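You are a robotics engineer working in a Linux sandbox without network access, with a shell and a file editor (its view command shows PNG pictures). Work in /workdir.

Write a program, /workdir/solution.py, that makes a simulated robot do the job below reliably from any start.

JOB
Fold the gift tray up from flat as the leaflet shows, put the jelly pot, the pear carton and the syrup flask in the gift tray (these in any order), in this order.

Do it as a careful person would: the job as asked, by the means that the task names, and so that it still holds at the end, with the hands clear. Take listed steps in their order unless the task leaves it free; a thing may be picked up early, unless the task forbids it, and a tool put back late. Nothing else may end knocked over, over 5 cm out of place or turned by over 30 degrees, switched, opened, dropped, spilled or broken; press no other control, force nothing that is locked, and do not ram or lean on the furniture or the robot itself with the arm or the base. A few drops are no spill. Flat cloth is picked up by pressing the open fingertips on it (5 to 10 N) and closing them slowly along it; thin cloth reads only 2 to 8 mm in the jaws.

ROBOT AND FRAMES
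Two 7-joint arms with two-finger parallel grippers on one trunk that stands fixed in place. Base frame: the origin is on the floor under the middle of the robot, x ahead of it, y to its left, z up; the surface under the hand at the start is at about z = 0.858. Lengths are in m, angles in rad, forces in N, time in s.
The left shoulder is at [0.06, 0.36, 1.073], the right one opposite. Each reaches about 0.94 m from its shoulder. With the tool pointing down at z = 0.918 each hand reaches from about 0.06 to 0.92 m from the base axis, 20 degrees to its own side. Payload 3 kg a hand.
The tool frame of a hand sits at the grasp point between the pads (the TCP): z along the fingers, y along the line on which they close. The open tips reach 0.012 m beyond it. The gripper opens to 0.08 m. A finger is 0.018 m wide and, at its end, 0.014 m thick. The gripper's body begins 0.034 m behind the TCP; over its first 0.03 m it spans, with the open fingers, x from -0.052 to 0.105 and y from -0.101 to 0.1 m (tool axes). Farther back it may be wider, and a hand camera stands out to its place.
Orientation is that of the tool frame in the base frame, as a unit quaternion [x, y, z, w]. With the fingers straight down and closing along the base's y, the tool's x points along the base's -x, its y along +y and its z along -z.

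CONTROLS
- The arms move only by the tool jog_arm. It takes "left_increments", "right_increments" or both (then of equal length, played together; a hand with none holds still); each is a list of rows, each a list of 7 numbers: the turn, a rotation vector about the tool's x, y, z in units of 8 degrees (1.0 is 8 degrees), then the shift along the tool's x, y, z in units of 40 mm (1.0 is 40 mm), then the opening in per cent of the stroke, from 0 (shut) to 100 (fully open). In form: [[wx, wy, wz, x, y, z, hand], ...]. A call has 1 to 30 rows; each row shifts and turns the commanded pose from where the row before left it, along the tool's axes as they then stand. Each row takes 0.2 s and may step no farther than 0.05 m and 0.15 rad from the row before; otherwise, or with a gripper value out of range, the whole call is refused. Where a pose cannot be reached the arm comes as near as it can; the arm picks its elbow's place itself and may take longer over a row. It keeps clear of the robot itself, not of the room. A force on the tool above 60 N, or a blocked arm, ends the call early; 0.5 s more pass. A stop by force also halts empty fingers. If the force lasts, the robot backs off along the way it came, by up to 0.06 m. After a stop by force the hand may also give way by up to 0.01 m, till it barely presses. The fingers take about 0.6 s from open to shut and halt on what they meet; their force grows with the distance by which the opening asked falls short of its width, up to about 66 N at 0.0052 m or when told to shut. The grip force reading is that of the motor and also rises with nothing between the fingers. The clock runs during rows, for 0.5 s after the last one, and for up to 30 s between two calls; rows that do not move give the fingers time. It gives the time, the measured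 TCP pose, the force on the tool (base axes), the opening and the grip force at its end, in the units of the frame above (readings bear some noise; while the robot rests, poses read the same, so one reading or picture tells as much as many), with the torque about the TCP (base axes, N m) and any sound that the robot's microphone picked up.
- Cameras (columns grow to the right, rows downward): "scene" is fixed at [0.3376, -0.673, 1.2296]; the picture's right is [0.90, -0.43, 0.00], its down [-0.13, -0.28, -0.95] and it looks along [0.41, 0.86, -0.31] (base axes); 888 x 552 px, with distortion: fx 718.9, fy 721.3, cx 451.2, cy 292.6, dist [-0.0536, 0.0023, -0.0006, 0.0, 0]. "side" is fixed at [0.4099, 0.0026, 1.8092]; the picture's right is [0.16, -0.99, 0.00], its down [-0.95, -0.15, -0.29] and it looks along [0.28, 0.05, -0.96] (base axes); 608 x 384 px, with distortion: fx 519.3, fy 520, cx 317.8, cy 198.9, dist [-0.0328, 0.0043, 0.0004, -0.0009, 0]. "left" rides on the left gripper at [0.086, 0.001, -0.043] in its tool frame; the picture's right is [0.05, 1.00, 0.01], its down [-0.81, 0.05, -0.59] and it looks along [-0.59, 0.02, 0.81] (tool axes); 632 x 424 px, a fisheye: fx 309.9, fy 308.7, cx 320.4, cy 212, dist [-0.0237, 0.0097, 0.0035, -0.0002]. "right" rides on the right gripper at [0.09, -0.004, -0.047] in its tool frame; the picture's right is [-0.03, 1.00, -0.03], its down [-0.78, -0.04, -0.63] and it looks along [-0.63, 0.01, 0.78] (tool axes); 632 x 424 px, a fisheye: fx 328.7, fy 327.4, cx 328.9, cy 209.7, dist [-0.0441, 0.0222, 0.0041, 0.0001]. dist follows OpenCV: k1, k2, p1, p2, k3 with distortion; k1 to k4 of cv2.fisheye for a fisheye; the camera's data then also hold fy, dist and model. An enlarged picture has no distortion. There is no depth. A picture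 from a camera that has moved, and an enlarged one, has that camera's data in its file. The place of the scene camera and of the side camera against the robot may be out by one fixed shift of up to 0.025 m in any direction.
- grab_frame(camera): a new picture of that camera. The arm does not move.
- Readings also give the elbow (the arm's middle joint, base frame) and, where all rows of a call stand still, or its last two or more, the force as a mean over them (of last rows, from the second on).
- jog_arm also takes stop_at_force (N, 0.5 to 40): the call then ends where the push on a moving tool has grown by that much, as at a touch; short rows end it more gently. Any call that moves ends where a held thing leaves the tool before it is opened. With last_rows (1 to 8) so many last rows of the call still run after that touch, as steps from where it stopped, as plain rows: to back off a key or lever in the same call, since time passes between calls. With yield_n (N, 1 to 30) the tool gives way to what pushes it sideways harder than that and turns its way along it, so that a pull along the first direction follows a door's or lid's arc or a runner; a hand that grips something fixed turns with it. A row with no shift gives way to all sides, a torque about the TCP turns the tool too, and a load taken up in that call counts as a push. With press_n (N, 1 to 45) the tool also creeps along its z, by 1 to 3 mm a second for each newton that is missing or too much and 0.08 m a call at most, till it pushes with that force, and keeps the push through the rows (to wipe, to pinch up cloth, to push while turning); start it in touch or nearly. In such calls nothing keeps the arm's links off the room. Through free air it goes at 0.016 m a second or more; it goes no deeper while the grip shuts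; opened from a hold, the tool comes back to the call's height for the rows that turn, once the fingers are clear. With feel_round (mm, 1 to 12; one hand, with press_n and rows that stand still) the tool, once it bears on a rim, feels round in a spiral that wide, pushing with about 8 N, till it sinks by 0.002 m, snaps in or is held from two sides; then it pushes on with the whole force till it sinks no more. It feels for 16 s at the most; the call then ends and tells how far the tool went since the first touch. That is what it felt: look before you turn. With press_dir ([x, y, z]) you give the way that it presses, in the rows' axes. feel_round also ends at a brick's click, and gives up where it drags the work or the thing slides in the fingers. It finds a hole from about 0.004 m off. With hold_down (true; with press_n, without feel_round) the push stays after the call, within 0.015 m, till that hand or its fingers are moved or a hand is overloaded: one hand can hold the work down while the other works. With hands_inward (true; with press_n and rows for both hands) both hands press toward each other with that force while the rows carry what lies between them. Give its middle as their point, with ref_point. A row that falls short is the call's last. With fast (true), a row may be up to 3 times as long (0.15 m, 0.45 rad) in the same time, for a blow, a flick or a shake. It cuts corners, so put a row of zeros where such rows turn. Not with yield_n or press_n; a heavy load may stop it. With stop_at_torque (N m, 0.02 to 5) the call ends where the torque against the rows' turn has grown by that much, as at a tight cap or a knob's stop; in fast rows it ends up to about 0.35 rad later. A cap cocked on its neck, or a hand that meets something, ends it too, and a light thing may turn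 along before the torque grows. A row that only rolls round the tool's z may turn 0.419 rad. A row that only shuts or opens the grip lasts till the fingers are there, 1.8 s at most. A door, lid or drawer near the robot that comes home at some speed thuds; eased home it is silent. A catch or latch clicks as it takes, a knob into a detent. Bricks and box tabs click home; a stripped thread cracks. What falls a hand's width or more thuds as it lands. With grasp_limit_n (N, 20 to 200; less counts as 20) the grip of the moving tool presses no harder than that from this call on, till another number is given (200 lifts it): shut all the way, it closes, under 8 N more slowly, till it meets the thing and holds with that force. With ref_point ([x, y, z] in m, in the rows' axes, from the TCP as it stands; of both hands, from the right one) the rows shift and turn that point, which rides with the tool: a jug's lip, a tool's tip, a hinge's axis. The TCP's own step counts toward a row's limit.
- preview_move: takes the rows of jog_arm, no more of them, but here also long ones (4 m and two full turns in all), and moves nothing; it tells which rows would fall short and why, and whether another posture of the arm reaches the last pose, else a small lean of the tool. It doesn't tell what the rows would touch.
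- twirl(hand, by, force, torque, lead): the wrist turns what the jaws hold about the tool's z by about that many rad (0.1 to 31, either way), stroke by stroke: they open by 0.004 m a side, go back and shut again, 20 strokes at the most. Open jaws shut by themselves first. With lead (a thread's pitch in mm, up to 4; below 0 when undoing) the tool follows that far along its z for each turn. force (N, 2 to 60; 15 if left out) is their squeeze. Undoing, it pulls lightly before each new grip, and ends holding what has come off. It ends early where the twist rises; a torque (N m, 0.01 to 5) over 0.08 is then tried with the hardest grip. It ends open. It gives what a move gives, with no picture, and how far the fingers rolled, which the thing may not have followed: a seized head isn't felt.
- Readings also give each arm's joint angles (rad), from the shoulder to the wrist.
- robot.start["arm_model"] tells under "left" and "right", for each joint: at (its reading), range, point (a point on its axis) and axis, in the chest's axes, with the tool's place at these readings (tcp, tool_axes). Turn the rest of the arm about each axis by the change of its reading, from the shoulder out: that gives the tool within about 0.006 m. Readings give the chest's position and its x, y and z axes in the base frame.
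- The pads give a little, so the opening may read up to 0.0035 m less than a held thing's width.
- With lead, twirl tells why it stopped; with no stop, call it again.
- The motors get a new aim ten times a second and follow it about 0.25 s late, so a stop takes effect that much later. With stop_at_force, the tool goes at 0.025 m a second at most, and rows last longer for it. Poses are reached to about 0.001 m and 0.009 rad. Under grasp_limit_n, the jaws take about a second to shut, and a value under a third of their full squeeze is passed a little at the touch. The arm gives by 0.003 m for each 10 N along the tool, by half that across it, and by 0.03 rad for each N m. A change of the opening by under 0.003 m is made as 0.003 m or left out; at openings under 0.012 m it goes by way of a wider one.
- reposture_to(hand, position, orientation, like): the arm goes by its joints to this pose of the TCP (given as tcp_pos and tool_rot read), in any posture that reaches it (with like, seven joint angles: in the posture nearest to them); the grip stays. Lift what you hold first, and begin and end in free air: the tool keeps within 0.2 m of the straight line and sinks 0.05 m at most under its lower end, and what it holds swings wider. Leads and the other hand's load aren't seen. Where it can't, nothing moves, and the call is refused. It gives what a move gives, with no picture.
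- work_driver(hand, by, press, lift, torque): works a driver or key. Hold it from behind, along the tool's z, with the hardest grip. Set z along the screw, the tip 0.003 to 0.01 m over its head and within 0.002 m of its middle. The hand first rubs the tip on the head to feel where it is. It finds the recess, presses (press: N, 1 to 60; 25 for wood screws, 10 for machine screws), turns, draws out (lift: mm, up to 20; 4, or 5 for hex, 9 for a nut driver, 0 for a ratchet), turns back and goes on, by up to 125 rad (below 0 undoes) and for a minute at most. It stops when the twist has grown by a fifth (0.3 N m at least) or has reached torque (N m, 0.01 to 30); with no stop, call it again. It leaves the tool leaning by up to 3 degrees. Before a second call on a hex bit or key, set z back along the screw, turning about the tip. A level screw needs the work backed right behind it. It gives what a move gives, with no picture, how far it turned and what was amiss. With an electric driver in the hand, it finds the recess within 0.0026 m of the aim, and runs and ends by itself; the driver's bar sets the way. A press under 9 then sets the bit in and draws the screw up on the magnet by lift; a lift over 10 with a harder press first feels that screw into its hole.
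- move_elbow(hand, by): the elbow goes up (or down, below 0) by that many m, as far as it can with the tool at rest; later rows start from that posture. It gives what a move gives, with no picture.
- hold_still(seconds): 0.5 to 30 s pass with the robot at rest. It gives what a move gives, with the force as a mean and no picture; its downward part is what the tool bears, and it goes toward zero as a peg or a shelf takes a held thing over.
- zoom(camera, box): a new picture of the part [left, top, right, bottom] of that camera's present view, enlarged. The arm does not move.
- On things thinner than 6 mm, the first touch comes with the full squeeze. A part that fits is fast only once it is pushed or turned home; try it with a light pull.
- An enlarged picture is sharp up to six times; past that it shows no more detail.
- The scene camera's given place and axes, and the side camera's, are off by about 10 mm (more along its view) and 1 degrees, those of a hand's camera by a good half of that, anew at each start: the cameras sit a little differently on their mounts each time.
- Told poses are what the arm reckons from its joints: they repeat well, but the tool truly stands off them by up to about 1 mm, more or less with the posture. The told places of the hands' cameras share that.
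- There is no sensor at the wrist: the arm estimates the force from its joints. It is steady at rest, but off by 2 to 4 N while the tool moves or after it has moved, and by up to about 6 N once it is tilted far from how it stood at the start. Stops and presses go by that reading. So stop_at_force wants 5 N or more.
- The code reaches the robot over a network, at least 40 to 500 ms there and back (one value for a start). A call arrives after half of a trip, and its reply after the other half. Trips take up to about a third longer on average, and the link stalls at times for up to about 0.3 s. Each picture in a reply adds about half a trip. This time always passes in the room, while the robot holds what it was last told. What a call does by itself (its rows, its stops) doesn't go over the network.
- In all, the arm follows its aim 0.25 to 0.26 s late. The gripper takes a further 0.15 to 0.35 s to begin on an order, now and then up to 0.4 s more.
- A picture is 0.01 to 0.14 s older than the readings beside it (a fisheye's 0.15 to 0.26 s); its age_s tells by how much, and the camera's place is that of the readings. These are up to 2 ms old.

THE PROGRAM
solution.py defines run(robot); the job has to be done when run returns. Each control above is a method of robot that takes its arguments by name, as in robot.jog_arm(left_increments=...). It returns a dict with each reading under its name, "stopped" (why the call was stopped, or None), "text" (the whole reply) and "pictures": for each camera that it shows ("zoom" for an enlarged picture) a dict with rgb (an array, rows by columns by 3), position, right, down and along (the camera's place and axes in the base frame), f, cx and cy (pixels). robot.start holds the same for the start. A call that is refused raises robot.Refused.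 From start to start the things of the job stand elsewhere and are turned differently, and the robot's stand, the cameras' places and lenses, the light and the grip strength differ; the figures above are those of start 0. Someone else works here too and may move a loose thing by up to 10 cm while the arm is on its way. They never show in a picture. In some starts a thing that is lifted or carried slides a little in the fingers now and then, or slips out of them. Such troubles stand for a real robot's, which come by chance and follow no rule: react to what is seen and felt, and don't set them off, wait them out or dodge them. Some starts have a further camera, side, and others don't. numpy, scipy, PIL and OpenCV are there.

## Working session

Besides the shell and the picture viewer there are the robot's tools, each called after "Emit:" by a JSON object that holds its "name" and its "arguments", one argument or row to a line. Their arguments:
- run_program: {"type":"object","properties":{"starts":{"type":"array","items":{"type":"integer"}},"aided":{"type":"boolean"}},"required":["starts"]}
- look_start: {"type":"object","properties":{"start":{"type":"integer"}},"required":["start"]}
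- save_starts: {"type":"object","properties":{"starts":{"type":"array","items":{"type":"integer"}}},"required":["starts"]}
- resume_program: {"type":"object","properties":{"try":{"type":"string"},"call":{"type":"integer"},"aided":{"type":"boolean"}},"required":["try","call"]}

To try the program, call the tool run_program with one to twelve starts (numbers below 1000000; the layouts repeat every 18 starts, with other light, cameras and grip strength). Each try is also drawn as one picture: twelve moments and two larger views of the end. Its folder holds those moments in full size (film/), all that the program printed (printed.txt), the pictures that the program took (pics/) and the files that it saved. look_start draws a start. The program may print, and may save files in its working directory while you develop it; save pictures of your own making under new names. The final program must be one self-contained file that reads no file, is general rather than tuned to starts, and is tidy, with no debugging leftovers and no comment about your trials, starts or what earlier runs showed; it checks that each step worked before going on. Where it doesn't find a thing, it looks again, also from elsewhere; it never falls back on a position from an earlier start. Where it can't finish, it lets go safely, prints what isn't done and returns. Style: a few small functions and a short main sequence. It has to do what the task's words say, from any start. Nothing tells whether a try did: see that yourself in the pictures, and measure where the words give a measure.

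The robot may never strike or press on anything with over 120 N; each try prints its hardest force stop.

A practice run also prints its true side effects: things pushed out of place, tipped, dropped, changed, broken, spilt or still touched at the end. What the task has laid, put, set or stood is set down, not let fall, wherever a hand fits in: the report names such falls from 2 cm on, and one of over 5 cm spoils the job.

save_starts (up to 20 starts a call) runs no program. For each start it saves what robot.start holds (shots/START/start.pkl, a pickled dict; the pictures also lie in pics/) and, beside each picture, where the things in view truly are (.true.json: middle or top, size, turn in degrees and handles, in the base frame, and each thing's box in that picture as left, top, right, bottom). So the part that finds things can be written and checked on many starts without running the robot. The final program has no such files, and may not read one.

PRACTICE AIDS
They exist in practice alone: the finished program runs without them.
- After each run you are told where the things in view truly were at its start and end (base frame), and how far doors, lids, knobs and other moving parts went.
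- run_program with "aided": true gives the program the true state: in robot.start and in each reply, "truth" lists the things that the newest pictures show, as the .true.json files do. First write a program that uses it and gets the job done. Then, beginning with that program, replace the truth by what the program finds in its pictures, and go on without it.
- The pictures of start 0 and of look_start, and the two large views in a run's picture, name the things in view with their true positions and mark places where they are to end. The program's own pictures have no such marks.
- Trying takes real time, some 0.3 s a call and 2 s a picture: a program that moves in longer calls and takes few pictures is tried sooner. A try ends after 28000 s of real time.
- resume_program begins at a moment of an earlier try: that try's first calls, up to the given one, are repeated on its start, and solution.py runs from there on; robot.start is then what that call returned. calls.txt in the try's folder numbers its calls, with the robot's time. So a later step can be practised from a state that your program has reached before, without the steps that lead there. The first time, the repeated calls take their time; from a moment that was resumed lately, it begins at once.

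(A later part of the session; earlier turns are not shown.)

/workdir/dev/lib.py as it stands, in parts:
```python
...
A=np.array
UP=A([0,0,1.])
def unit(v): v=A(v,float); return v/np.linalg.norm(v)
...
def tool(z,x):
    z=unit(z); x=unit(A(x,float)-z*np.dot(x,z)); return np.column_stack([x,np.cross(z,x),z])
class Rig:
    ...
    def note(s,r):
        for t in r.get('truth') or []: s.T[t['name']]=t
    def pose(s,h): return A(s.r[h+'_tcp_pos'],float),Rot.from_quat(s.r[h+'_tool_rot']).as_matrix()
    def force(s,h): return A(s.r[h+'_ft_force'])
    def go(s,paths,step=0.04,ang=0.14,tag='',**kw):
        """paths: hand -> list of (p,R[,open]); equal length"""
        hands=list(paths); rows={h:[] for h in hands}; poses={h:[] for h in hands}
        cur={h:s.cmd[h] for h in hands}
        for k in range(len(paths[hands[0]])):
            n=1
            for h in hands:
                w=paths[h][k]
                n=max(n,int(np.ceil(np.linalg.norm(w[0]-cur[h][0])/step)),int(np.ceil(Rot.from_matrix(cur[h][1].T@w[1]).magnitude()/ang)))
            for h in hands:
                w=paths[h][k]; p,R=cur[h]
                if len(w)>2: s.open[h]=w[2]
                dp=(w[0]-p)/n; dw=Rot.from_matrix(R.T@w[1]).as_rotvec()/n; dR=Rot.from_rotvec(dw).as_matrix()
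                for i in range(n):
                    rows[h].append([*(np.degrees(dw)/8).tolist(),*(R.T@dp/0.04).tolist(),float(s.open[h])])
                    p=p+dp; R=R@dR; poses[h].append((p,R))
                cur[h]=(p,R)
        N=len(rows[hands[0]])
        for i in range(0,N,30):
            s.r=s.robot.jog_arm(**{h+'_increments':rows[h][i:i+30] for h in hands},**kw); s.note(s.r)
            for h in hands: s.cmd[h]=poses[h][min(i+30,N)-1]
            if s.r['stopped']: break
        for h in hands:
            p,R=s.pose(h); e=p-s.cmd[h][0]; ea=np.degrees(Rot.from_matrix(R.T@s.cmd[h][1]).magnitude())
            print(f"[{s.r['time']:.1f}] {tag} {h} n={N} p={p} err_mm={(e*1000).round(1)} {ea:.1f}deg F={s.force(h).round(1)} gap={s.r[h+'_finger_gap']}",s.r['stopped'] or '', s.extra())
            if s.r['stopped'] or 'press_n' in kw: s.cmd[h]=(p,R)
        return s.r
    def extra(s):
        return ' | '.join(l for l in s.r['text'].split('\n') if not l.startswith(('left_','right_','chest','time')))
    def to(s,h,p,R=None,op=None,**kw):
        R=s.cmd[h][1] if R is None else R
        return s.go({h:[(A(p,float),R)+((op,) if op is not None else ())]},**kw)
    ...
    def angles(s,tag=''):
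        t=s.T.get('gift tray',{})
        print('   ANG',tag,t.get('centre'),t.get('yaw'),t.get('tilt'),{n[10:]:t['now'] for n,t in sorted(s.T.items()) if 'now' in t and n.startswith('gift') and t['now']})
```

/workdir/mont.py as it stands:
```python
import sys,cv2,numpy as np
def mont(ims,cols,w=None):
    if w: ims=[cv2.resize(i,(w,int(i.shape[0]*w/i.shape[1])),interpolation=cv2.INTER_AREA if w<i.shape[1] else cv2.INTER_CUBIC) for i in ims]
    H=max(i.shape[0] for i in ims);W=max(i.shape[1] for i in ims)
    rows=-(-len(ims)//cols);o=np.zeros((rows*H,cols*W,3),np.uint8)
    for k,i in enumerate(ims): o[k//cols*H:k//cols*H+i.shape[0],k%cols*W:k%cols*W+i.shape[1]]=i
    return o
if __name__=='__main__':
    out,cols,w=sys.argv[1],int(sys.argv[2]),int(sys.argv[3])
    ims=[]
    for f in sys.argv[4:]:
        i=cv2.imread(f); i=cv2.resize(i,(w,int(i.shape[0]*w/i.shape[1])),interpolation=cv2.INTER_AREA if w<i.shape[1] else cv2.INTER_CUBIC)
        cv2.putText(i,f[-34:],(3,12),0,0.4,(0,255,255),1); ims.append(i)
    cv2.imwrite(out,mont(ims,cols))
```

Emit:
{"name": "run_program", "arguments": {
  "starts": [0],
  "aided": true
}}

```text
start 0: the program ran to its end; ended at 35 s after 25 calls; force stops 0; side effects: none; picture: runs/003_start0/film.png
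truly, at the start (base frame, m): gift tray middle [0.638, 0.159, 0.859], turned -42.0 degrees; jelly pot middle [0.517, -0.149, 0.901], turned -99.0 degrees; gift tray inside top [0.641, 0.162, 0.861], turned -42.0 degrees; pear carton middle [0.591, -0.2, 0.915], turned 162.0 degrees; syrup flask middle [0.667, -0.227, 0.931], turned -177.0 degrees; gift tray left back ear middle [0.596, 0.319, 0.859], turned to 0.0 degrees (shut 90.0, open 0.0); gift tray left inner wall middle [0.497, 0.288, 0.859], turned to 0.0 degrees (shut 90.0, open 0.0); gift tray left wall top middle [0.517, 0.27, 0.859], turned to 0.0 degrees (shut 90.0, open 0.0); gift tray left outer wall middle [0.537, 0.252, 0.859], turned to 0.0 degrees (shut 90.0, open 0.0); gift tray right board middle [0.598, -0.188, 0.864], turned -113.0 degrees; hazelnut cup middle [0.559, -0.398, 0.896], turned -132.0 degrees; gift tray left front ear middle [0.475, 0.187, 0.859], turned to 0.0 degrees (shut 90.0, open 0.0); juice glass middle [0.688, 0.466, 0.901], turned 84.0 degrees; gift tray back wall middle [0.7, 0.226, 0.859], turned to 0.0 degrees (shut 90.0, open 0.0); gift tray front wall middle [0.577, 0.092, 0.859], turned to 0.0 degrees (shut 90.0, open 0.0); juice glass middle [0.699, 0.566, 0.901], turned 84.0 degrees
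truly, at the end (base frame, m): gift tray middle [0.638, 0.159, 0.859], turned -42.0 degrees; jelly pot middle [0.517, -0.149, 0.901], turned -99.0 degrees; gift tray inside top [0.641, 0.162, 0.861], turned -42.0 degrees; pear carton middle [0.591, -0.2, 0.915], turned 162.0 degrees; syrup flask middle [0.667, -0.227, 0.931], turned -177.0 degrees; gift tray back wall middle [0.7, 0.226, 0.86], turned to 0.0 degrees (shut 90.0, open 0.0); gift tray front wall middle [0.577, 0.092, 0.86], turned to 0.0 degrees (shut 90.0, open 0.0); gift tray left outer wall middle [0.537, 0.252, 0.86], turned to 0.0 degrees (shut 90.0, open 0.0); gift tray right outer wall middle [0.74, 0.066, 0.86], turned to 0.0 degrees (shut 90.0, open 0.0); gift tray left wall top middle [0.517, 0.27, 0.86], turned to -0.0 degrees (shut 90.0, open 0.0); gift tray left back ear middle [0.596, 0.319, 0.86], turned to 0.0 degrees (shut 90.0, open 0.0); gift tray left front ear middle [0.475, 0.187, 0.86], turned to 0.0 degrees (shut 90.0, open 0.0); gift tray right wall top middle [0.76, 0.048, 0.86], turned to -0.0 degrees (shut 90.0, open 0.0); gift tray right back ear middle [0.801, 0.131, 0.86], turned to 0.0 degrees (shut 90.0, open 0.0); gift tray right front ear middle [0.681, -0.001, 0.86], turned to 0.0 degrees (shut 90.0, open 0.0); gift tray left inner wall middle [0.497, 0.288, 0.86], turned to -0.0 degrees (shut 90.0, open 0.0)
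truly, parts that move: gift tray left back ear turns from 90 (shut) to 0 (open) degrees: 0 at the start, 0 to 0 on the way, 0 at the end; gift tray left inner wall turns from 90 (shut) to 0 (open) degrees: 0 at the start, 0 to 0 on the way, -0 at the end; gift tray left wall top turns from 90 (shut) to 0 (open) degrees: 0 at the start, 0 to 0 on the way, -0 at the end; gift tray left outer wall turns from 90 (shut) to 0 (open) degrees: 0 at the start, 0 to 0 on the way, 0 at the end; gift tray left front ear turns from 90 (shut) to 0 (open) degrees: 0 at the start, 0 to 0 on the way, 0 at the end; gift tray back wall turns from 90 (shut) to 0 (open) degrees: 0 at the start, 0 to 0 on the way, 0 at the end; gift tray front wall turns from 90 (shut) to 0 (open) degrees: 0 at the start, 0 to 0 on the way, 0 at the end; gift tray right outer wall turns from 90 (shut) to 0 (open) degrees: 0 at the start, 0 to 0 on the way, 0 at the end
me': 'pear carton', 'centre': [0.591, -0.2, 0.915], 'size': [0.06, 0.043, 0.091], 'yaw': 162.0, 'tilt': 0, 'foot_top_z': [0.87, 0.96]}, {'name': 'syrup flask', 'centre': [0.667, -0.227, 0.931], 'size': [0.044, 0.044, 0.122], 'yaw': -177.0, 'tilt': 0, 'foot_top_z': [0.87, 0.992]}, {'name': 'gift tray back wall', 'centre': [0.7, 0.226, 0.86], 'moves': 'turns', 'axis': [0.74, -0.67, 0.0], 'pivot': [0.683, 0.208, 0.859], 'now': 0.0, 'shut_open': [90.0, 0.0]}, {'name': 'gift tray front wall', 'centre': [0.577, 0.092, 0.86], 'moves': 'turns', 'axis': [-0.74, 0.67, 0.0], 'pivot': [0.594, 0.11, 0.859], 'now': 0.0, 'shut_open': [90.0, 0.0]}, {'name': 'gift tray left outer wall', 'centre': [0.537, 0.252, 0.86], 'moves': 'turns', 'axis': [0.67, 0.74, 0.0], 'pivot': [0.555, 0.235, 0.859], 'now': 0.0, 'shut_open': [90.0, 0.0]}, {'name': 'gift tray right outer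 wall', 'centre': [0.74, 0.066, 0.86], 'moves': 'turns', 'axis': [-0.67, -0.74, 0.0], 'pivot': [0.722, 0.082, 0.859], 'now': 0.0, 'shut_open': [90.0, 0.0]}, {'name': 'gift tray left wall top', 'centre': [0.517, 0.27, 0.86], 'moves': 'turns', 'axis': [0.67, 0.74, 0.0], 'pivot': [0.519, 0.268, 0.86], 'now': -0.0, 'shut_open': [90.0, 0.0]}, {'name': 'gift tray left back ear', 'centre': [0.596, 0.319, 0.86], 'handles': [[0.575, 0.333, 0.86]], 'moves': 'turns', 'axis': [0.67, 0.74, 0.0], 'pivot': [0.619, 0.3, 0.86], 'now': 0.0, 'shut_open': [90.0, 0.0]}, {'name': 'gift tray left front ear', 'centre': [0.475, 0.187, 0.86], 'handles': [[0.46, 0.207, 0.86]], 'moves': 'turns', 'axis': [0.67, 0.74, 0.0], 'pivot': [0.496, 0.166, 0.86], 'now': 0.0, 'shut_open': [90.0, 0.0]}, {'name': 'gift tray right wall top', 'centre': [0.76, 0.048, 0.86], 'moves': 'turns', 'axis': [-0.67, -0.74, 0.0], 'pivot': [0.757, 0.05, 0.86], 'now': -0.0, 'shut_open': [90.0, 0.0]}, {'name': 'gift tray right back ear', 'centre': [0.801, 0.131, 0.86], 'handles': [[0.817, 0.111, 0.86]], 'moves': 'turns', 'axis': [-0.67, -0.74, 0.0], 'pivot': [0.781, 0.152, 0.86], 'now': 0.0, 'shut_open': [90.0, 0.0]}, {'name': 'gift tray right front ear', 'centre': [0.681, -0.001, 0.86], 'handles': [[0.702, -0.015, 0.86]], 'moves': 'turns', 'axis': [-0.67, -0.74, 0.0], 'pivot': [0.658, 0.017, 0.86], 'now': 0.0, 'shut_open': [90.0, 0.0]}, {'name': 'gift tray left inner wall', 'centre': [0.497, 0.288, 0.86], 'handles': [[0.485, 0.299, 0.86]], 'moves': 'turns', 'axis': [0.67, 0.74, 0.0], 'pivot': [0.514, 0.272, 0.86], 'now': -0.0, 'shut_open': [90.0, 0.0]}], 'pictures': {}}
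```

```bash
cd /workdir; cut -c1-420 runs/003_start0/printed.txt | grep -v -E '^(right_|chest|left_joint|left_elbow)'; ls runs/003_start0/pics;  python3 mont.py v/a.png 2 800 runs/003_start0/pics/*zoom*.png
```

```text
[2.5]  right n=9 p=[ 0.4999 -0.1999  1.1199] err_mm=[-0.1  0.1 -0.1] 0.3deg F=[ 0.6 -0.2  0.5] gap=0.0799  right joints allow a turn about the tool's z of: [3.665, -2.793]
time: 2.5
left_tcp_pos: [0.5461, 0.323, 1.1243]
left_tool_rot: [0.0, 1.0, 0.0, 0.0]
left_ft_force: [-0.1, -0.1, 0.0]
left_wrist_torque: [0.01, -0.04, 0.04]
left_finger_gap: 0.0799
left_grasp_force: 0.0
right joints allow a turn about the tool's z of: [3.665, -2.793]
[5.0]  right n=1 p=[ 0.5    -0.2002  1.12  ] err_mm=[ 0.  -0.2  0. ] 0.1deg F=[ 0.6 -0.1  0.6] gap=0.0  right joints allow a turn about the tool's z of: [3.665, -2.793]
[9.0]  right n=12 p=[ 0.5    -0.2004  1.1195] err_mm=[ 0.  -0.4 -0.5] 0.3deg F=[ 1.   1.3 -0.5] gap=0.0  right joints allow a turn about the tool's z of: [2.094, -4.363]
[13.4]  left n=8 p=[0.6385 0.1596 0.9093] err_mm=[0.5 0.6 0.3] 0.3deg F=[-1.3 -0.4  0.5] gap=0.0  left joints allow a turn about the tool's z of: [4.538, -2.269]
[16.7]  left n=13 p=[0.6384 0.1599 0.8735] err_mm=[ 0.4  0.9 14.5] 0.3deg F=[-2.   0.   1.7] gap=0.0 stopped in row 12 (left hand): the force on the tool changed by as much as was asked; the commanded pose now lies on the row's line, as far along as the tool got left joints allow a turn about the tool's z of: [4.538, -2.269] | stopped in row 12 (left hand): the force on the tool changed by as much as was asked; the c
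time: 16.7
left_tcp_pos: [0.6384, 0.1599, 0.8735]
left_tool_rot: [-0.002, 1.0, -0.001, 0.001]
left_ft_force: [-2.0, 0.0, 1.7]
left_wrist_torque: [0.08, -0.16, 0.19]
left_finger_gap: 0.0
left_grasp_force: 49.5
left joints allow a turn about the tool's z of: [4.538, -2.269]
stopped in row 12 (left hand): the force on the tool changed by as much as was asked; the commanded pose now lies on the row's line, as far along as the tool got
[18.5]  left n=1 p=[0.6384 0.1597 0.8735] err_mm=[ 0.  -0.2  0. ] 0.2deg F=[-1.   2.   3.5] gap=0.0  left joints allow a turn about the tool's z of: [4.538, -2.269]
[19.6] 0.005 left n=1 p=[0.6381 0.1589 0.8772] err_mm=[-0.3 -1.  -1.3] 0.0deg F=[-1.6  0.1 -0.7] gap=0.0  left joints allow a turn about the tool's z of: [4.538, -2.269]
[20.7] 0.002 left n=1 p=[0.6382 0.1592 0.8752] err_mm=[-0.2 -0.7 -0.3] 0.0deg F=[-2.1 -0.1  0.5] gap=0.0  left joints allow a turn about the tool's z of: [4.538, -2.269]
[21.8] 0.001 left n=1 p=[0.6383 0.1592 0.8739] err_mm=[-0.1 -0.7 -0.6] 0.0deg F=[-2.1 -0.1  0. ] gap=0.0  left joints allow a turn about the tool's z of: [4.538, -2.269]
[22.9] 0 left n=1 p=[0.6383 0.1591 0.8735] err_mm=[-0.1 -0.8  0. ] 0.0deg F=[-2.1  0.   1.9] gap=0.0  left joints allow a turn about the tool's z of: [4.538, -2.269]
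[24.1] -0.001 left n=1 p=[0.6383 0.1591 0.8735] err_mm=[-0.1 -0.8  1. ] 0.0deg F=[-3.   0.5  4.6] gap=0.0  left joints allow a turn about the tool's z of: [4.538, -2.269]
[25.1] -0.002 left n=1 p=[0.6383 0.1591 0.8735] err_mm=[-0.1 -0.8  2. ] 0.1deg F=[-3.8  0.8  6.7] gap=0.0  left joints allow a turn about the tool's z of: [4.538, -2.269]
[26.3] -0.003 left n=1 p=[0.6383 0.1591 0.8735] err_mm=[-0.1 -0.8  3. ] 0.1deg F=[-4.8  1.2  8.7] gap=0.0  left joints allow a turn about the tool's z of: [4.538, -2.269]
[27.4] -0.003 left n=1 p=[0.6383 0.1591 0.8735] err_mm=[-0.1 -0.8  3. ] 0.1deg F=[-4.8  1.2  8.9] gap=0.0  left joints allow a turn about the tool's z of: [4.538, -2.269]
[28.5] -0.003 left n=1 p=[0.6383 0.1591 0.8735] err_mm=[-0.1 -0.8  3. ] 0.1deg F=[-4.8  1.1  8.9] gap=0.0  left joints allow a turn about the tool's z of: [4.538, -2.269]
[29.6] 0.005 left n=1 p=[0.6384 0.1589 0.8772] err_mm=[ 0.  -1.  -1.3] 0.0deg F=[-1.4  1.  -0.7] gap=0.0  left joints allow a turn about the tool's z of: [4.538, -2.269]
[31.8]  left n=6 p=[0.6385 0.1591 0.8734] err_mm=[ 0.1 -0.8 -2.1] 0.1deg F=[-4.   2.5  9.6] gap=0.0  left joints allow a turn about the tool's z of: [4.538, -2.269]
time: 31.8
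left_tcp_pos: [0.6385, 0.1591, 0.8734]
left_tool_rot: [-0.002, 1.0, -0.001, 0.002]
left_ft_force: [-4.0, 2.5, 9.6]
left_mean force: [-4.63, 2.75, 10.96]
left_still pressing with: 10
left_wrist_torque: [-0.29, -0.04, 0.15]
left_finger_gap: 0.0
left_grasp_force: 49.0
left joints allow a turn about the tool's z of: [4.538, -2.269]
[32.9]  right n=1 p=[ 0.499  -0.2001  1.1402] err_mm=[-1.  -0.1  0.2] 0.2deg F=[ 0.8  1.3 -0.7] gap=0.0  right joints allow a turn about the tool's z of: [2.269, -4.363]
[0.6385 0.1591 0.8733] [-4.   2.5  9.6]
[33.9]  left n=1 p=[0.638 0.159 0.898] err_mm=[-0.4 -0.9 -5.5] 0.1deg F=[-0.5  0.6  0.3] gap=0.0  left joints allow a turn about the tool's z of: [4.538, -2.269]
{'stopped': None, 'text': 'left hand would fall short: row 1 (row 1: the arm is stretched; short by 0.597 m and 0.0 rad; no clear posture reaches the last pose from here)', 'left hand would fall short': 'row 1 (row 1: the arm is stretched; short by 0.597 m and 0.0 rad; no clear posture reaches the last pose from here)', 'truth': [{'name': 'gift tray', 'centre': [0.638, 0.159, 0.859], 'size': [0.226, 0.133, 0.003], 'y
{'stopped': None, 'text': 'every row is in reach', 'every row is in reach': '', 'truth': [{'name': 'gift tray', 'centre': [0.638, 0.159, 0.859], 'size': [0.226, 0.133, 0.003], 'yaw': -42.0, 'tilt': 0, 'foot_top_z': [0.858, 0.861]}, {'name': 'jelly pot', 'centre': [0.517, -0.149, 0.901], 'size': [0.049, 0.049, 0.062], 'yaw': -99.0, 'tilt': 0, 'foot_top_z': [0.87, 0.932]}, {'name': 'gift tray inside', 'top': [0.641, 0.
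000_left.json
000_left.png
000_right.json
000_right.png
000_scene.json
000_scene.png
000_side.json
000_side.png
002_zoom.json
002_zoom.png
005_zoom.json
005_zoom.png
007_zoom.json
007_zoom.png
008_zoom.json
008_zoom.png
```

View /workdir/v/a.png

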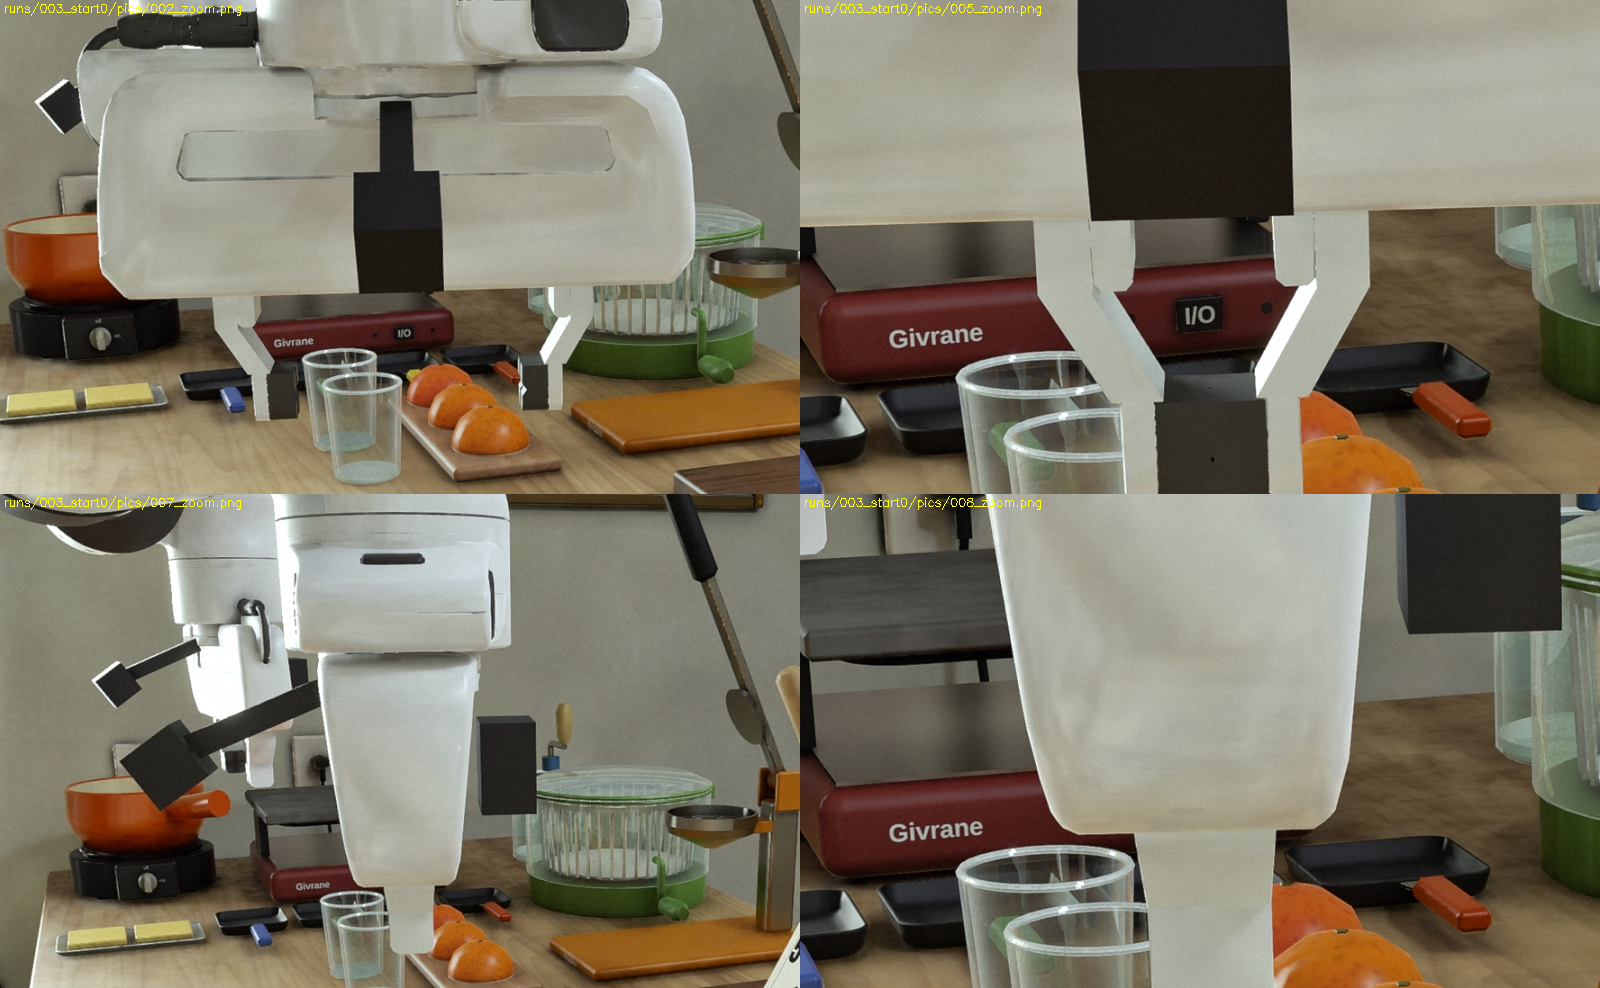

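```bash
cd /workdir; python3 - <<'E'
import json,glob,numpy as np
from collections import defaultdict
D=defaultdict(list)
for s in range(18):
    T={}
    for f in glob.glob(f'shots/{s}/pics/*.true.json'):
        for t in json.load(open(f))['things']: T[t['name']]=t
    c=np.array(T['gift tray']['centre']);a=np.radians(T['gift tray']['yaw']);R=np.array([[np.cos(a),np.sin(a),0],[-np.sin(a),np.cos(a),0],[0,0,1]])
    for n,t in T.items():
        if 'pivot' in t and n.startswith('gift'):
            D[n].append(np.r_[R@(t['pivot']-c),R@(t['centre']-c)])
for n in sorted(D): print(n,len(D[n]),(np.mean(D[n],0)*1000).round(1),(np.std(D[n],0)*1000).round(1))
E
cat >> dev/lib.py <<'E'
MODEL={'back wall':(0,.0665),'front wall':(0,-.0665),'left outer wall':(-.113,0),'right outer wall':(.113,0)}
class Frame:
    """u: along the tray, to the robot's left; v: across, away from the robot; z: over the table"""
    def __init__(s,c,u,z): s.u=unit([u[0],u[1],0]); s.u*=np.sign(s.u[1]); s.v=np.cross(s.u,UP); s.c=A([c[0],c[1],z])
    def __call__(s,u,v,z): return s.c+s.u*u+s.v*v+UP*z
    def d(s,u,v,z): return s.u*u+s.v*v+UP*z
    def inv(s,p): d=A(p)-s.c; return A([d@s.u,d@s.v,d[2]])
def true_frame(g,z=None):
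    T=g.T; t=T['gift tray']; a=np.radians(t['yaw']); u=A([np.cos(a),np.sin(a),0]); cs=[t['centre']]
    try:
        P=lambda n:A(T['gift tray '+n]['pivot'])
        u=u+2*unit(P('right outer wall')-P('left outer wall')); cs+=[P(n) for n in MODEL]
    except KeyError: pass
    return Frame(np.mean(cs,0),u,t['foot_top_z'][0] if z is None else z)
def at(p,R,local): return A(p)-R@A(local)
TIP=0.012
E
sed -i "s/if not l.startswith(('left_','right_','chest','time')))/if not l.startswith(('left_','right_','chest','time','stopped')) and 'joints allow' not in l)/; s/s.r\['stopped'\] or '', s.extra/(s.r['stopped'] or '')[:90], s.extra/" dev/lib.py
cat > dev/e2.py <<'E'
def run(robot):
    g=Rig(robot)
    g.note(robot.hold_still(seconds=0.5))
    F=true_frame(g)
    RL=tool(F.d(-.2,0,-1),F.u); RR=tool(-UP,-F.u)
    g.go({'left':[(F(.095,0,.15),RL,0)],'right':[(F(-.07,-.145,.2),RR,0)]})
    g.go({'left':[(F(.095,0,.025),RL,0)],'right':[(F(-.07,-.145,.02),RR,0)]})
    g.to('right',F(-.07,-.145,.005),stop_at_force=6,step=.003)
    z0=g.pose('right')[0][2]-TIP; print('table',z0,F.c)
    F.c[2]=z0
    g.to('left',F(.095,0,.003+TIP+.0017-.007),step=.005)
    g.to('right',F(-.07,-.145,TIP+.001))
    print('left',g.force('left'))
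    g.to('right',F(-.07,-.12,TIP+.001),stop_at_force=5,step=.002)
    q=F.inv(g.pose('right')[0]); print('edge',q); g.angles()
    r=.049; hv=q[1]+r
    for a in (0,3,6,10,15,20,30,40,50,60):
        al=np.radians(a)
        g.to('right',F(-.07,hv-(r-.001)*np.cos(al),TIP+.001+(r-.001-a*.0001)*np.sin(al)),step=.004,tag=str(a)); g.angles()
    hv=-.0665
    for a in (60,75,90,105,120,135):
        al=np.radians(a); z=.025
        g.to('right',F(-.07,hv-.016-z/np.tan(al),TIP+z),step=.005,tag=str(a)); g.angles()
        g.to('right',F(-.07,hv-.07,TIP+z),step=.01); g.angles('free')
        g.note(robot.hold_still(seconds=5)); g.angles('5s')
    g.note(robot.hold_still(seconds=30)); g.angles('30s')
    print(' '*3000)
E
cat dev/lib.py dev/e2.py > solution.py
```

```text
gift tray back wall 13 [ 0.  66.4  0.   0.1 90.7  0. ] [0.5 0.3 0.  0.5 0.4 0. ]
gift tray front wall 11 [ -0.2 -66.5   0.   -0.3 -90.8   0. ] [0.4 0.3 0.  0.6 0.4 0. ]
gift tray left back ear 12 [-109.7   91.5    0.  -139.1   89.7    0. ] [0.7 0.6 0.  0.6 0.9 0. ]
gift tray left front ear 13 [-110.   -91.2    0.  -139.3  -89.2    0. ] [0.6 0.6 0.  0.6 0.9 0. ]
gift tray left inner wall 15 [-168.     0.3    0.  -191.7    0.3    0. ] [0.3 0.7 0.  0.3 0.9 0. ]
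gift tray left outer wall 14 [-1.132e+02  1.000e-01  0.000e+00 -1.374e+02  3.000e-01  0.000e+00] [0.3 0.5 0.  0.3 0.6 0. ]
gift tray left wall top 13 [-161.2    0.3    0.  -164.7    0.3    0. ] [0.4 0.7 0.  0.4 0.8 0. ]
gift tray right back ear 10 [110.   91.1   0.  139.2  89.2   0. ] [0.6 0.9 0.  0.4 0.8 0. ]
gift tray right front ear 9 [109.7 -91.4   0.  139.1 -89.6   0. ] [0.7 0.6 0.  0.6 0.6 0. ]
gift tray right inner wall 13 [168.1  -0.3   0.  191.9  -0.4   0. ] [0.4 0.8 0.  0.4 1.  0. ]
gift tray right outer wall 12 [113.2  -0.2   0.  137.5  -0.2   0. ] [0.2 0.7 0.  0.4 0.9 0. ]
gift tray right wall top 13 [161.3  -0.3   0.  164.7  -0.4   0. ] [0.4 0.9 0.  0.2 0.9 0. ]
```

Emit:
{"name": "run_program", "arguments": {
  "starts": [2],
  "aided": true
}}

```text
start 2: the program ran to its end; ended at 117 s after 36 calls; force stops 0; side effects: gift tray is still touched; picture: runs/004_start2/film.png
truly, at the start (base frame, m): gift tray middle [0.557, 0.203, 0.857], turned 92.0 degrees; jelly pot middle [0.495, -0.166, 0.898], turned 3.0 degrees; gift tray inside top [0.553, 0.203, 0.858], turned 92.0 degrees; pear carton middle [0.581, -0.178, 0.91], turned -6.0 degrees; syrup flask middle [0.669, -0.157, 0.932], turned 120.0 degrees; hazelnut cup middle [0.581, -0.334, 0.893], turned -138.0 degrees; gift tray right board middle [0.575, -0.169, 0.861], turned -91.0 degrees; muesli bowl middle [0.787, -0.409, 0.883], turned 51.0 degrees; oat cup middle [0.555, -0.445, 0.893], turned -84.0 degrees; gift tray right back ear middle [0.464, 0.339, 0.857], turned to 0.0 degrees (shut 90.0, open 0.0); gift tray back wall middle [0.467, 0.2, 0.857], turned to 0.0 degrees (shut 90.0, open 0.0); gift tray leaflet middle [0.876, -0.017, 0.988], turned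 -98.0 degrees; gift tray right outer wall middle [0.553, 0.34, 0.857], turned to 0.0 degrees (shut 90.0, open 0.0); gift tray left inner wall middle [0.563, 0.011, 0.857], turned to 0.0 degrees (shut 90.0, open 0.0); gift tray right wall top middle [0.552, 0.368, 0.857], turned to 0.0 degrees (shut 90.0, open 0.0); gift tray right inner wall middle [0.551, 0.395, 0.857], turned to 0.0 degrees (shut 90.0, open 0.0)
truly, at the end (base frame, m): gift tray middle [0.559, 0.203, 0.857], turned 92.0 degrees; jelly pot middle [0.495, -0.166, 0.898], turned 3.0 degrees; gift tray inside top [0.555, 0.203, 0.858], turned 92.0 degrees; pear carton middle [0.581, -0.178, 0.91], turned -6.0 degrees; syrup flask middle [0.669, -0.157, 0.932], turned 120.0 degrees; gift tray right outer wall middle [0.555, 0.341, 0.857], turned to 0.0 degrees (shut 90.0, open 0.0); gift tray right wall top middle [0.554, 0.368, 0.857], turned to -0.0 degrees (shut 90.0, open 0.0); gift tray left back ear middle [0.475, 0.061, 0.857], turned to 0.0 degrees (shut 90.0, open 0.0); gift tray back wall middle [0.469, 0.2, 0.857], turned to 0.0 degrees (shut 90.0, open 0.0); gift tray right inner wall middle [0.553, 0.395, 0.857], turned to -0.0 degrees (shut 90.0, open 0.0); gift tray right back ear middle [0.465, 0.339, 0.857], turned to 0.0 degrees (shut 90.0, open 0.0); gift tray right front ear middle [0.644, 0.345, 0.857], turned to 0.0 degrees (shut 90.0, open 0.0); gift tray front wall middle [0.65, 0.206, 0.857], turned to 0.0 degrees (shut 90.0, open 0.0); gift tray left outer wall middle [0.564, 0.066, 0.857], turned to 0.0 degrees (shut 90.0, open 0.0); gift tray left wall top middle [0.565, 0.038, 0.857], turned to -0.0 degrees (shut 90.0, open 0.0); gift tray left inner wall middle [0.566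, 0.011, 0.857], turned to -0.0 degrees (shut 90.0, open 0.0)
truly, parts that move: gift tray right back ear turns from 90 (shut) to 0 (open) degrees: 0 at the start, 0 to 0 on the way, 0 at the end; gift tray back wall turns from 90 (shut) to 0 (open) degrees: 0 at the start, 0 to 0 on the way, 0 at the end; gift tray right outer wall turns from 90 (shut) to 0 (open) degrees: 0 at the start, 0 to 0 on the way, 0 at the end; gift tray left inner wall turns from 90 (shut) to 0 (open) degrees: 0 at the start, 0 to 0 on the way, -0 at the end; gift tray right wall top turns from 90 (shut) to 0 (open) degrees: 0 at the start, 0 to 0 on the way, -0 at the end; gift tray right inner wall turns from 90 (shut) to 0 (open) degrees: 0 at the start, 0 to 0 on the way, -0 at the end; gift tray right front ear turns from 90 (shut) to 0 (open) degrees: 0 at the start, 0 to 0 on the way, 0 at the end; gift tray front wall turns from 90 (shut) to 0 (open) degrees: 0 at the start, 0 to 0 on the way, 0 at the end
```

```bash
cd /workdir; cat > last.sh <<'E'
#!/bin/bash
d=$(ls -d runs/* | tail -${1:-1} | head -1); echo $d; sed 's/ *$//' $d/printed.txt | cut -c1-${2:-260}
E
chmod +x last.sh; ./last.sh
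```

```text
runs/004_start2
[4.4]  left n=12 p=[0.5537 0.2982 1.0052] err_mm=[0.  0.3 0.2] 0.3deg F=[ 0.2 -0.2 -1. ] gap=0.0
[4.4]  right n=12 p=[0.4143 0.1274 1.0542] err_mm=[-0.2 -0.6 -0.8] 0.1deg F=[1.  2.3 1.4] gap=0.0
[6.2]  left n=5 p=[0.554  0.2978 0.8802] err_mm=[ 0.3 -0.1  0.2] 0.3deg F=[-0.7  0.1 -0.6] gap=0.0
[6.2]  right n=5 p=[0.4148 0.1278 0.8739] err_mm=[ 0.3 -0.2 -1.1] 0.2deg F=[-0.2  0.   0.4] gap=0.0
[7.8]  right n=5 p=[0.4149 0.1275 0.8674] err_mm=[ 0.4 -0.5  7.4] 0.3deg F=[-0.1  1.4  1. ] gap=0.0 stopped in row 5 (right hand): the force on the tool changed by as much as was asked; the
table 0.8553999999999999 [0.557 0.203 0.855]
[9.1]  left n=3 p=[0.5534 0.2979 0.8716] err_mm=[-0.3 -0.   6.5] 0.3deg F=[-5.7  0.  12.9] gap=0.0
[10.0]  right n=1 p=[0.4137 0.1282 0.8687] err_mm=[-0.8  0.2  0.3] 0.0deg F=[-0.5  0.9 -0.4] gap=0.0
left [-5.7 -0.2 13.3]
[13.1]  right n=13 p=[0.4323 0.1288 0.8683] err_mm=[-7.2 -0.1 -0.1] 0.0deg F=[-1.8  0.1  0.8] gap=0.0 stopped in row 12 (right hand): the force on the tool changed by as much as was asked; the
edge [-0.0698 -0.1272  0.0129]
   ANG  [0.558, 0.203, 0.857] 92.0 0 {}
[14.0] 0 right n=1 p=[0.4331 0.1292 0.8686] err_mm=[-0.2  0.6  0.2] 0.0deg F=[-1.2 -0.4  0.8] gap=0.0
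   ANG  [0.558, 0.203, 0.857] 92.0 0 {}
[14.9] 3 right n=1 p=[0.4333 0.1285 0.8707] err_mm=[-0.1 -0.1 -0.2] 0.0deg F=[-1.9  0.4  0.8] gap=0.0
   ANG  [0.558, 0.203, 0.857] 92.0 0 {}
[15.8] 6 right n=1 p=[0.4332 0.1286 0.8731] err_mm=[-0.4 -0.  -0.3] 0.0deg F=[-1.7  0.5 -0.4] gap=0.0
   ANG  [0.558, 0.203, 0.857] 92.0 0 {}
[16.7] 10 right n=1 p=[0.4341 0.1289 0.8772] err_mm=[0.1 0.2 0.6] 0.0deg F=[-1.  -0.1 -0.6] gap=0.0
   ANG  [0.559, 0.203, 0.857] 92.0 0 {}
[17.6] 15 right n=1 p=[0.4348 0.1284 0.8803] err_mm=[-0.1 -0.3 -0.1] 0.0deg F=[-0.7 -0.2  0.2] gap=0.0
   ANG  [0.559, 0.203, 0.857] 92.0 0 {}
[18.6] 20 right n=1 p=[0.4363 0.129  0.8845] err_mm=[0.1 0.3 0.4] 0.0deg F=[-1.3 -0.2  0.5] gap=0.0
   ANG  [0.559, 0.203, 0.857] 92.0 0 {}
[19.6] 30 right n=2 p=[0.4396 0.1292 0.8913] err_mm=[-0.1  0.3  0.4] 0.0deg F=[-1.1 -1.8  0.5] gap=0.0
   ANG  [0.559, 0.203, 0.857] 92.0 0 {}
[20.7] 40 right n=2 p=[0.4453 0.1287 0.897 ] err_mm=[ 0.8 -0.3  0.3] 0.0deg F=[-1.3 -1.2 -0.2] gap=0.0
   ANG  [0.559, 0.203, 0.857] 92.0 0 {}
[21.8] 50 right n=2 p=[0.4504 0.1291 0.9017] err_mm=[-0.  -0.1  0.4] 0.0deg F=[-1.4  0.4 -0.3] gap=0.0
   ANG  [0.559, 0.203, 0.857] 92.0 0 {}
[22.9] 60 right n=2 p=[0.4579 0.1299 0.9048] err_mm=[0.6 0.4 0. ] 0.0deg F=[-0.3 -0.9 -0.1] gap=0.0
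   ANG  [0.559, 0.203, 0.857] 92.0 0 {}
[24.2] 60 right n=3 p=[0.4627 0.1292 0.8925] err_mm=[ 0.1 -0.5  0.1] 0.1deg F=[-0.1  0.   1.3] gap=0.0
   ANG  [0.559, 0.203, 0.857] 92.0 0 {}
[25.8]  right n=4 p=[0.4231 0.1283 0.8927] err_mm=[0.1 0.  0.3] 0.0deg F=[0.8 0.7 0.7] gap=0.0
   ANG free [0.559, 0.203, 0.857] 92.0 0 {}
   ANG 5s [0.559, 0.203, 0.857] 92.0 0 {}
[34.2] 75 right n=10 p=[0.4702 0.1297 0.8922] err_mm=[-0.1 -0.2 -0.2] 0.1deg F=[-1.5  0.8  0.7] gap=0.0
   ANG  [0.559, 0.203, 0.857] 92.0 0 {}
[35.9]  right n=5 p=[0.4227 0.1286 0.8923] err_mm=[-0.3  0.3 -0.1] 0.0deg F=[ 0.9 -0.5  1.1] gap=0.0
   ANG free [0.559, 0.203, 0.857] 92.0 0 {}
   ANG 5s [0.559, 0.203, 0.857] 92.0 0 {}
[44.5] 90 right n=11 p=[0.4761 0.1305 0.8923] err_mm=[-0.9  0.3 -0.1] 0.1deg F=[-1.4  0.5 -0.5] gap=0.0
   ANG  [0.559, 0.203, 0.857] 92.0 0 {}
[46.4]  right n=6 p=[0.4225 0.1282 0.8927] err_mm=[-0.5 -0.1  0.3] 0.0deg F=[-1.2 -0.7  0.8] gap=0.0
   ANG free [0.559, 0.203, 0.857] 92.0 0 {}
   ANG 5s [0.559, 0.203, 0.857] 92.0 0 {}
[55.3] 105 right n=13 p=[0.4834 0.1299 0.8923] err_mm=[-0.3 -0.5 -0.1] 0.1deg F=[0.8 0.5 1.6] gap=0.0
   ANG  [0.559, 0.203, 0.857] 92.0 0 {}
[57.4]  right n=7 p=[0.423  0.128  0.8922] err_mm=[-0.  -0.3 -0.2] 0.0deg F=[0.  0.  1.2] gap=0.0
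   ANG free [0.559, 0.203, 0.857] 92.0 0 {}
   ANG 5s [0.559, 0.203, 0.857] 92.0 0 {}
[66.8] 120 right n=14 p=[0.4912 0.1303 0.8923] err_mm=[-0.2 -0.4 -0.1] 0.1deg F=[-0.9  1.6  1.5] gap=0.0
   ANG  [0.559, 0.203, 0.857] 92.0 0 {}
[68.9]  right n=7 p=[0.4232 0.1283 0.8923] err_mm=[ 0.2  0.  -0.1] 0.0deg F=[0.  1.3 1.7] gap=0.0
   ANG free [0.559, 0.203, 0.857] 92.0 0 {}
   ANG 5s [0.559, 0.203, 0.857] 92.0 0 {}
[78.5] 135 right n=16 p=[0.5012 0.1315 0.8928] err_mm=[-0.8  0.5  0.4] 0.0deg F=[ 0.   0.3 -0.1] gap=0.0
   ANG  [0.559, 0.203, 0.857] 92.0 0 {}
[80.8]  right n=8 p=[0.4211 0.1281 0.8922] err_mm=[-1.9 -0.2 -0.2] 0.0deg F=[-0.1  1.1 -0.1] gap=0.0
   ANG free [0.559, 0.203, 0.857] 92.0 0 {}
   ANG 5s [0.559, 0.203, 0.857] 92.0 0 {}
   ANG 30s [0.559, 0.203, 0.857] 92.0 0 {}
```

```bash
cd /workdir; cat > dev/e2.py <<'E'
def run(robot):
    g=Rig(robot)
    g.note(robot.hold_still(seconds=0.5))
    F=true_frame(g)
    RL=tool(F.d(-.2,0,-1),F.u); RR=tool(-UP,-F.u)
    g.go({'left':[(F(.095,0,.15),RL,0)],'right':[(F(-.07,-.145,.2),RR,0)]})
    g.go({'left':[(F(.095,0,.025),RL,0)],'right':[(F(-.07,-.145,.02),RR,0)]})
    z0=.8554
    F.c[2]=z0
    g.to('left',F(.095,0,.003+TIP+.0017-.010),step=.005)
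    r=.0485; hv=-.0665-.0145
    for pin in (.002,.004,.006):
        F=true_frame(g,z0)
        g.to('right',F(-.07,-.145,TIP+.02))
        g.to('right',F(-.07,-.145,TIP+.0005))
        for a in (0,0,3,6,10,15,20,30,40):
            al=np.radians(a)
            g.to('right',F(-.07,hv-(r-pin)*np.cos(al),TIP+.0005+(r-pin-a*.0001)*np.sin(al)),step=.004,tag=str(a)); g.angles(str(g.force('left')))
        if g.T['gift tray back wall']['now']>10: break
    else: return
    hv=-.0665
    F=true_frame(g,z0)
    for a in (60,75,90,105,120,135):
        al=np.radians(a); z=.02
        g.to('right',F(-.07,hv-.016-z/np.tan(al),TIP+z),step=.005,tag=str(a)); g.angles()
        g.to('right',F(-.07,hv-.07,TIP+.002),step=.01); g.angles('free')
        g.note(robot.hold_still(seconds=5)); g.angles('5s')
    g.note(robot.hold_still(seconds=30)); g.angles('30s')
    print(' '*3000)
E
cat dev/lib.py dev/e2.py > solution.py
```

```text
(no output)
```

Emit:
{"name": "run_program", "arguments": {
  "starts": [2],
  "aided": true
}}

```text
start 2: the program ran to its end; ended at 42 s after 37 calls; force stops 0; side effects: gift tray is still touched; picture: runs/005_start2/film.png
truly, at the start (base frame, m): gift tray middle [0.557, 0.203, 0.857], turned 92.0 degrees; jelly pot middle [0.495, -0.166, 0.898], turned 3.0 degrees; gift tray inside top [0.553, 0.203, 0.858], turned 92.0 degrees; pear carton middle [0.581, -0.178, 0.91], turned -6.0 degrees; syrup flask middle [0.669, -0.157, 0.932], turned 120.0 degrees; hazelnut cup middle [0.581, -0.334, 0.893], turned -138.0 degrees; gift tray right board middle [0.575, -0.169, 0.861], turned -91.0 degrees; muesli bowl middle [0.787, -0.409, 0.883], turned 51.0 degrees; oat cup middle [0.555, -0.445, 0.893], turned -84.0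 degrees; gift tray right back ear middle [0.464, 0.339, 0.857], turned to 0.0 degrees (shut 90.0, open 0.0); gift tray back wall middle [0.467, 0.2, 0.857], turned to 0.0 degrees (shut 90.0, open 0.0); gift tray leaflet middle [0.876, -0.017, 0.988], turned -98.0 degrees; gift tray right outer wall middle [0.553, 0.34, 0.857], turned to 0.0 degrees (shut 90.0, open 0.0); gift tray left inner wall middle [0.563, 0.011, 0.857], turned to 0.0 degrees (shut 90.0, open 0.0); gift tray right wall top middle [0.552, 0.368, 0.857], turned to 0.0 degrees (shut 90.0, open 0.0); gift tray right inner wall middle [0.551, 0.395, 0.857], turned to 0.0 degrees (shut 90.0, open 0.0)
truly, at the end (base frame, m): gift tray middle [0.561, 0.203, 0.857], turned 93.0 degrees; jelly pot middle [0.495, -0.166, 0.898], turned 3.0 degrees; gift tray inside top [0.557, 0.203, 0.858], turned 93.0 degrees; pear carton middle [0.581, -0.178, 0.91], turned -6.0 degrees; syrup flask middle [0.669, -0.157, 0.932], turned 120.0 degrees; gift tray right outer wall middle [0.554, 0.341, 0.857], turned to 0.5 degrees (shut 90.0, open 0.0); gift tray right wall top middle [0.553, 0.368, 0.857], turned to 0.0 degrees (shut 90.0, open 0.0); gift tray back wall middle [0.47, 0.199, 0.857], turned to 1.1 degrees (shut 90.0, open 0.0); gift tray left back ear middle [0.479, 0.06, 0.857], turned to -0.1 degrees (shut 90.0, open 0.0); gift tray right inner wall middle [0.551, 0.395, 0.857], turned to 0.0 degrees (shut 90.0, open 0.0); gift tray right back ear middle [0.465, 0.338, 0.857], turned to 0.2 degrees (shut 90.0, open 0.0); gift tray right front ear middle [0.643, 0.347, 0.857], turned to 0.4 degrees (shut 90.0, open 0.0); gift tray front wall middle [0.652, 0.208, 0.857], turned to 0.0 degrees (shut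 90.0, open 0.0); gift tray left outer wall middle [0.568, 0.066, 0.857], turned to 0.1 degrees (shut 90.0, open 0.0); gift tray left wall top middle [0.569, 0.039, 0.857], turned to -0.0 degrees (shut 90.0, open 0.0); gift tray left inner wall middle [0.571, 0.012, 0.857], turned to -0.0 degrees (shut 90.0, open 0.0)
truly, parts that move: gift tray right back ear turns from 90 (shut) to 0 (open) degrees: 0 at the start, 0 to 0.2 on the way, 0.2 at the end; gift tray back wall turns from 90 (shut) to 0 (open) degrees: 0 at the start, 0 to 2.9 on the way, 1.1 at the end; gift tray right outer wall turns from 90 (shut) to 0 (open) degrees: 0 at the start, 0 to 0.5 on the way, 0.5 at the end; gift tray left inner wall turns from 90 (shut) to 0 (open) degrees: 0 at the start, 0 to 0 on the way, -0 at the end; gift tray right wall top turns from 90 (shut) to 0 (open) degrees: 0 at the start, 0 to 0 on the way, 0 at the end; gift tray right inner wall turns from 90 (shut) to 0 (open) degrees: 0 at the start, 0 to 0 on the way, 0 at the end; gift tray right front ear turns from 90 (shut) to 0 (open) degrees: 0 at the start, 0 to 0.4 on the way, 0.4 at the end; gift tray front wall turns from 90 (shut) to 0 (open) degrees: 0 at the start, 0 to 0 on the way, 0 at the end
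-0.3] 0.3deg F=[-4.7 -2.2  1.8] gap=0.0  
   ANG [-3.8  0.1 20.7] [0.56, 0.203, 0.857] 93.0 0 {'back wall': 0.5, 'left outer wall': 0.1, 'right back ear': 0.1, 'right front ear': 0.3, 'right outer wall': 0.3}
[34.8] 0 right n=1 p=[0.4361 0.1277 0.8675] err_mm=[-1.7 -1.  -0.4] 0.3deg F=[-4.6 -2.3  2. ] gap=0.0  
   ANG [-3.5  0.1 20.2] [0.56, 0.203, 0.857] 93.0 0 {'back wall': 0.5, 'left outer wall': 0.1, 'right back ear': 0.1, 'right front ear': 0.3, 'right outer wall': 0.3}
[35.6] 3 right n=1 p=[0.4365 0.1276 0.8688] err_mm=[-1.4 -1.1 -1.3] 0.3deg F=[-4.3 -2.  -0.1] gap=0.0  
   ANG [-3.3  0.1 20.3] [0.56, 0.203, 0.857] 93.0 0 {'back wall': 1.8, 'left outer wall': 0.1, 'right back ear': 0.1, 'right front ear': 0.3, 'right outer wall': 0.3}
[36.5] 6 right n=1 p=[0.4368 0.1278 0.8706] err_mm=[-1.3 -0.9 -1.7] 0.3deg F=[-4.  -2.  -0.8] gap=0.0  
   ANG [-3.   0.2 20. ] [0.561, 0.203, 0.857] 93.0 0 {'back wall': 2.9, 'left outer wall': 0.1, 'right back ear': 0.1, 'right front ear': 0.3, 'right outer wall': 0.3}
[37.5] 10 right n=1 p=[0.438  0.1289 0.8748] err_mm=[-0.5  0.2 -0.3] 0.2deg F=[-0.7 -0.4  0.4] gap=0.0  
   ANG [-3.8  0.7 21.2] [0.561, 0.203, 0.857] 93.0 0 {'back wall': 1.1, 'left back ear': -0.1, 'left outer wall': 0.1, 'right back ear': 0.2, 'right front ear': 0.4, 'right outer wall': 0.5}
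[38.5] 15 right n=1 p=[0.4392 0.1283 0.878 ] err_mm=[-0.1 -0.4 -0.5] 0.3deg F=[ 0.9  0.  -0.8] gap=0.0  
   ANG [-3.1  0.4 20.6] [0.561, 0.203, 0.857] 93.0 0 {'back wall': 1.1, 'left back ear': -0.1, 'left outer wall': 0.1, 'right back ear': 0.2, 'right front ear': 0.4, 'right outer wall': 0.5}
[39.4] 20 right n=1 p=[0.4393 0.1289 0.8819] err_mm=[-1.1  0.1  0.1] 0.3deg F=[ 1.2  0.1 -0.3] gap=0.0  
   ANG [-2.8  0.4 20.2] [0.561, 0.203, 0.857] 93.0 0 {'back wall': 1.1, 'left back ear': -0.1, 'left outer wall': 0.1, 'right back ear': 0.2, 'right front ear': 0.4, 'right outer wall': 0.5}
[40.4] 30 right n=2 p=[0.4432 0.1286 0.8868] err_mm=[-0.3 -0.3 -0.9] 0.3deg F=[ 0.6 -0.4  0.1] gap=0.0  
   ANG [-3.1  0.5 20.6] [0.561, 0.203, 0.857] 93.0 0 {'back wall': 1.1, 'left back ear': -0.1, 'left outer wall': 0.1, 'right back ear': 0.2, 'right front ear': 0.4, 'right outer wall': 0.5}
[41.5] 40 right n=2 p=[0.4472 0.129  0.8928] err_mm=[-0.6 -0.   0.2] 0.3deg F=[0.8 0.  1. ] gap=0.0  
   ANG [-2.9  0.4 20.6] [0.561, 0.203, 0.857] 93.0 0 {'back wall': 1.1, 'left back ear': -0.1, 'left outer wall': 0.1, 'right back ear': 0.2, 'right front ear': 0.4, 'right outer wall': 0.5}
```

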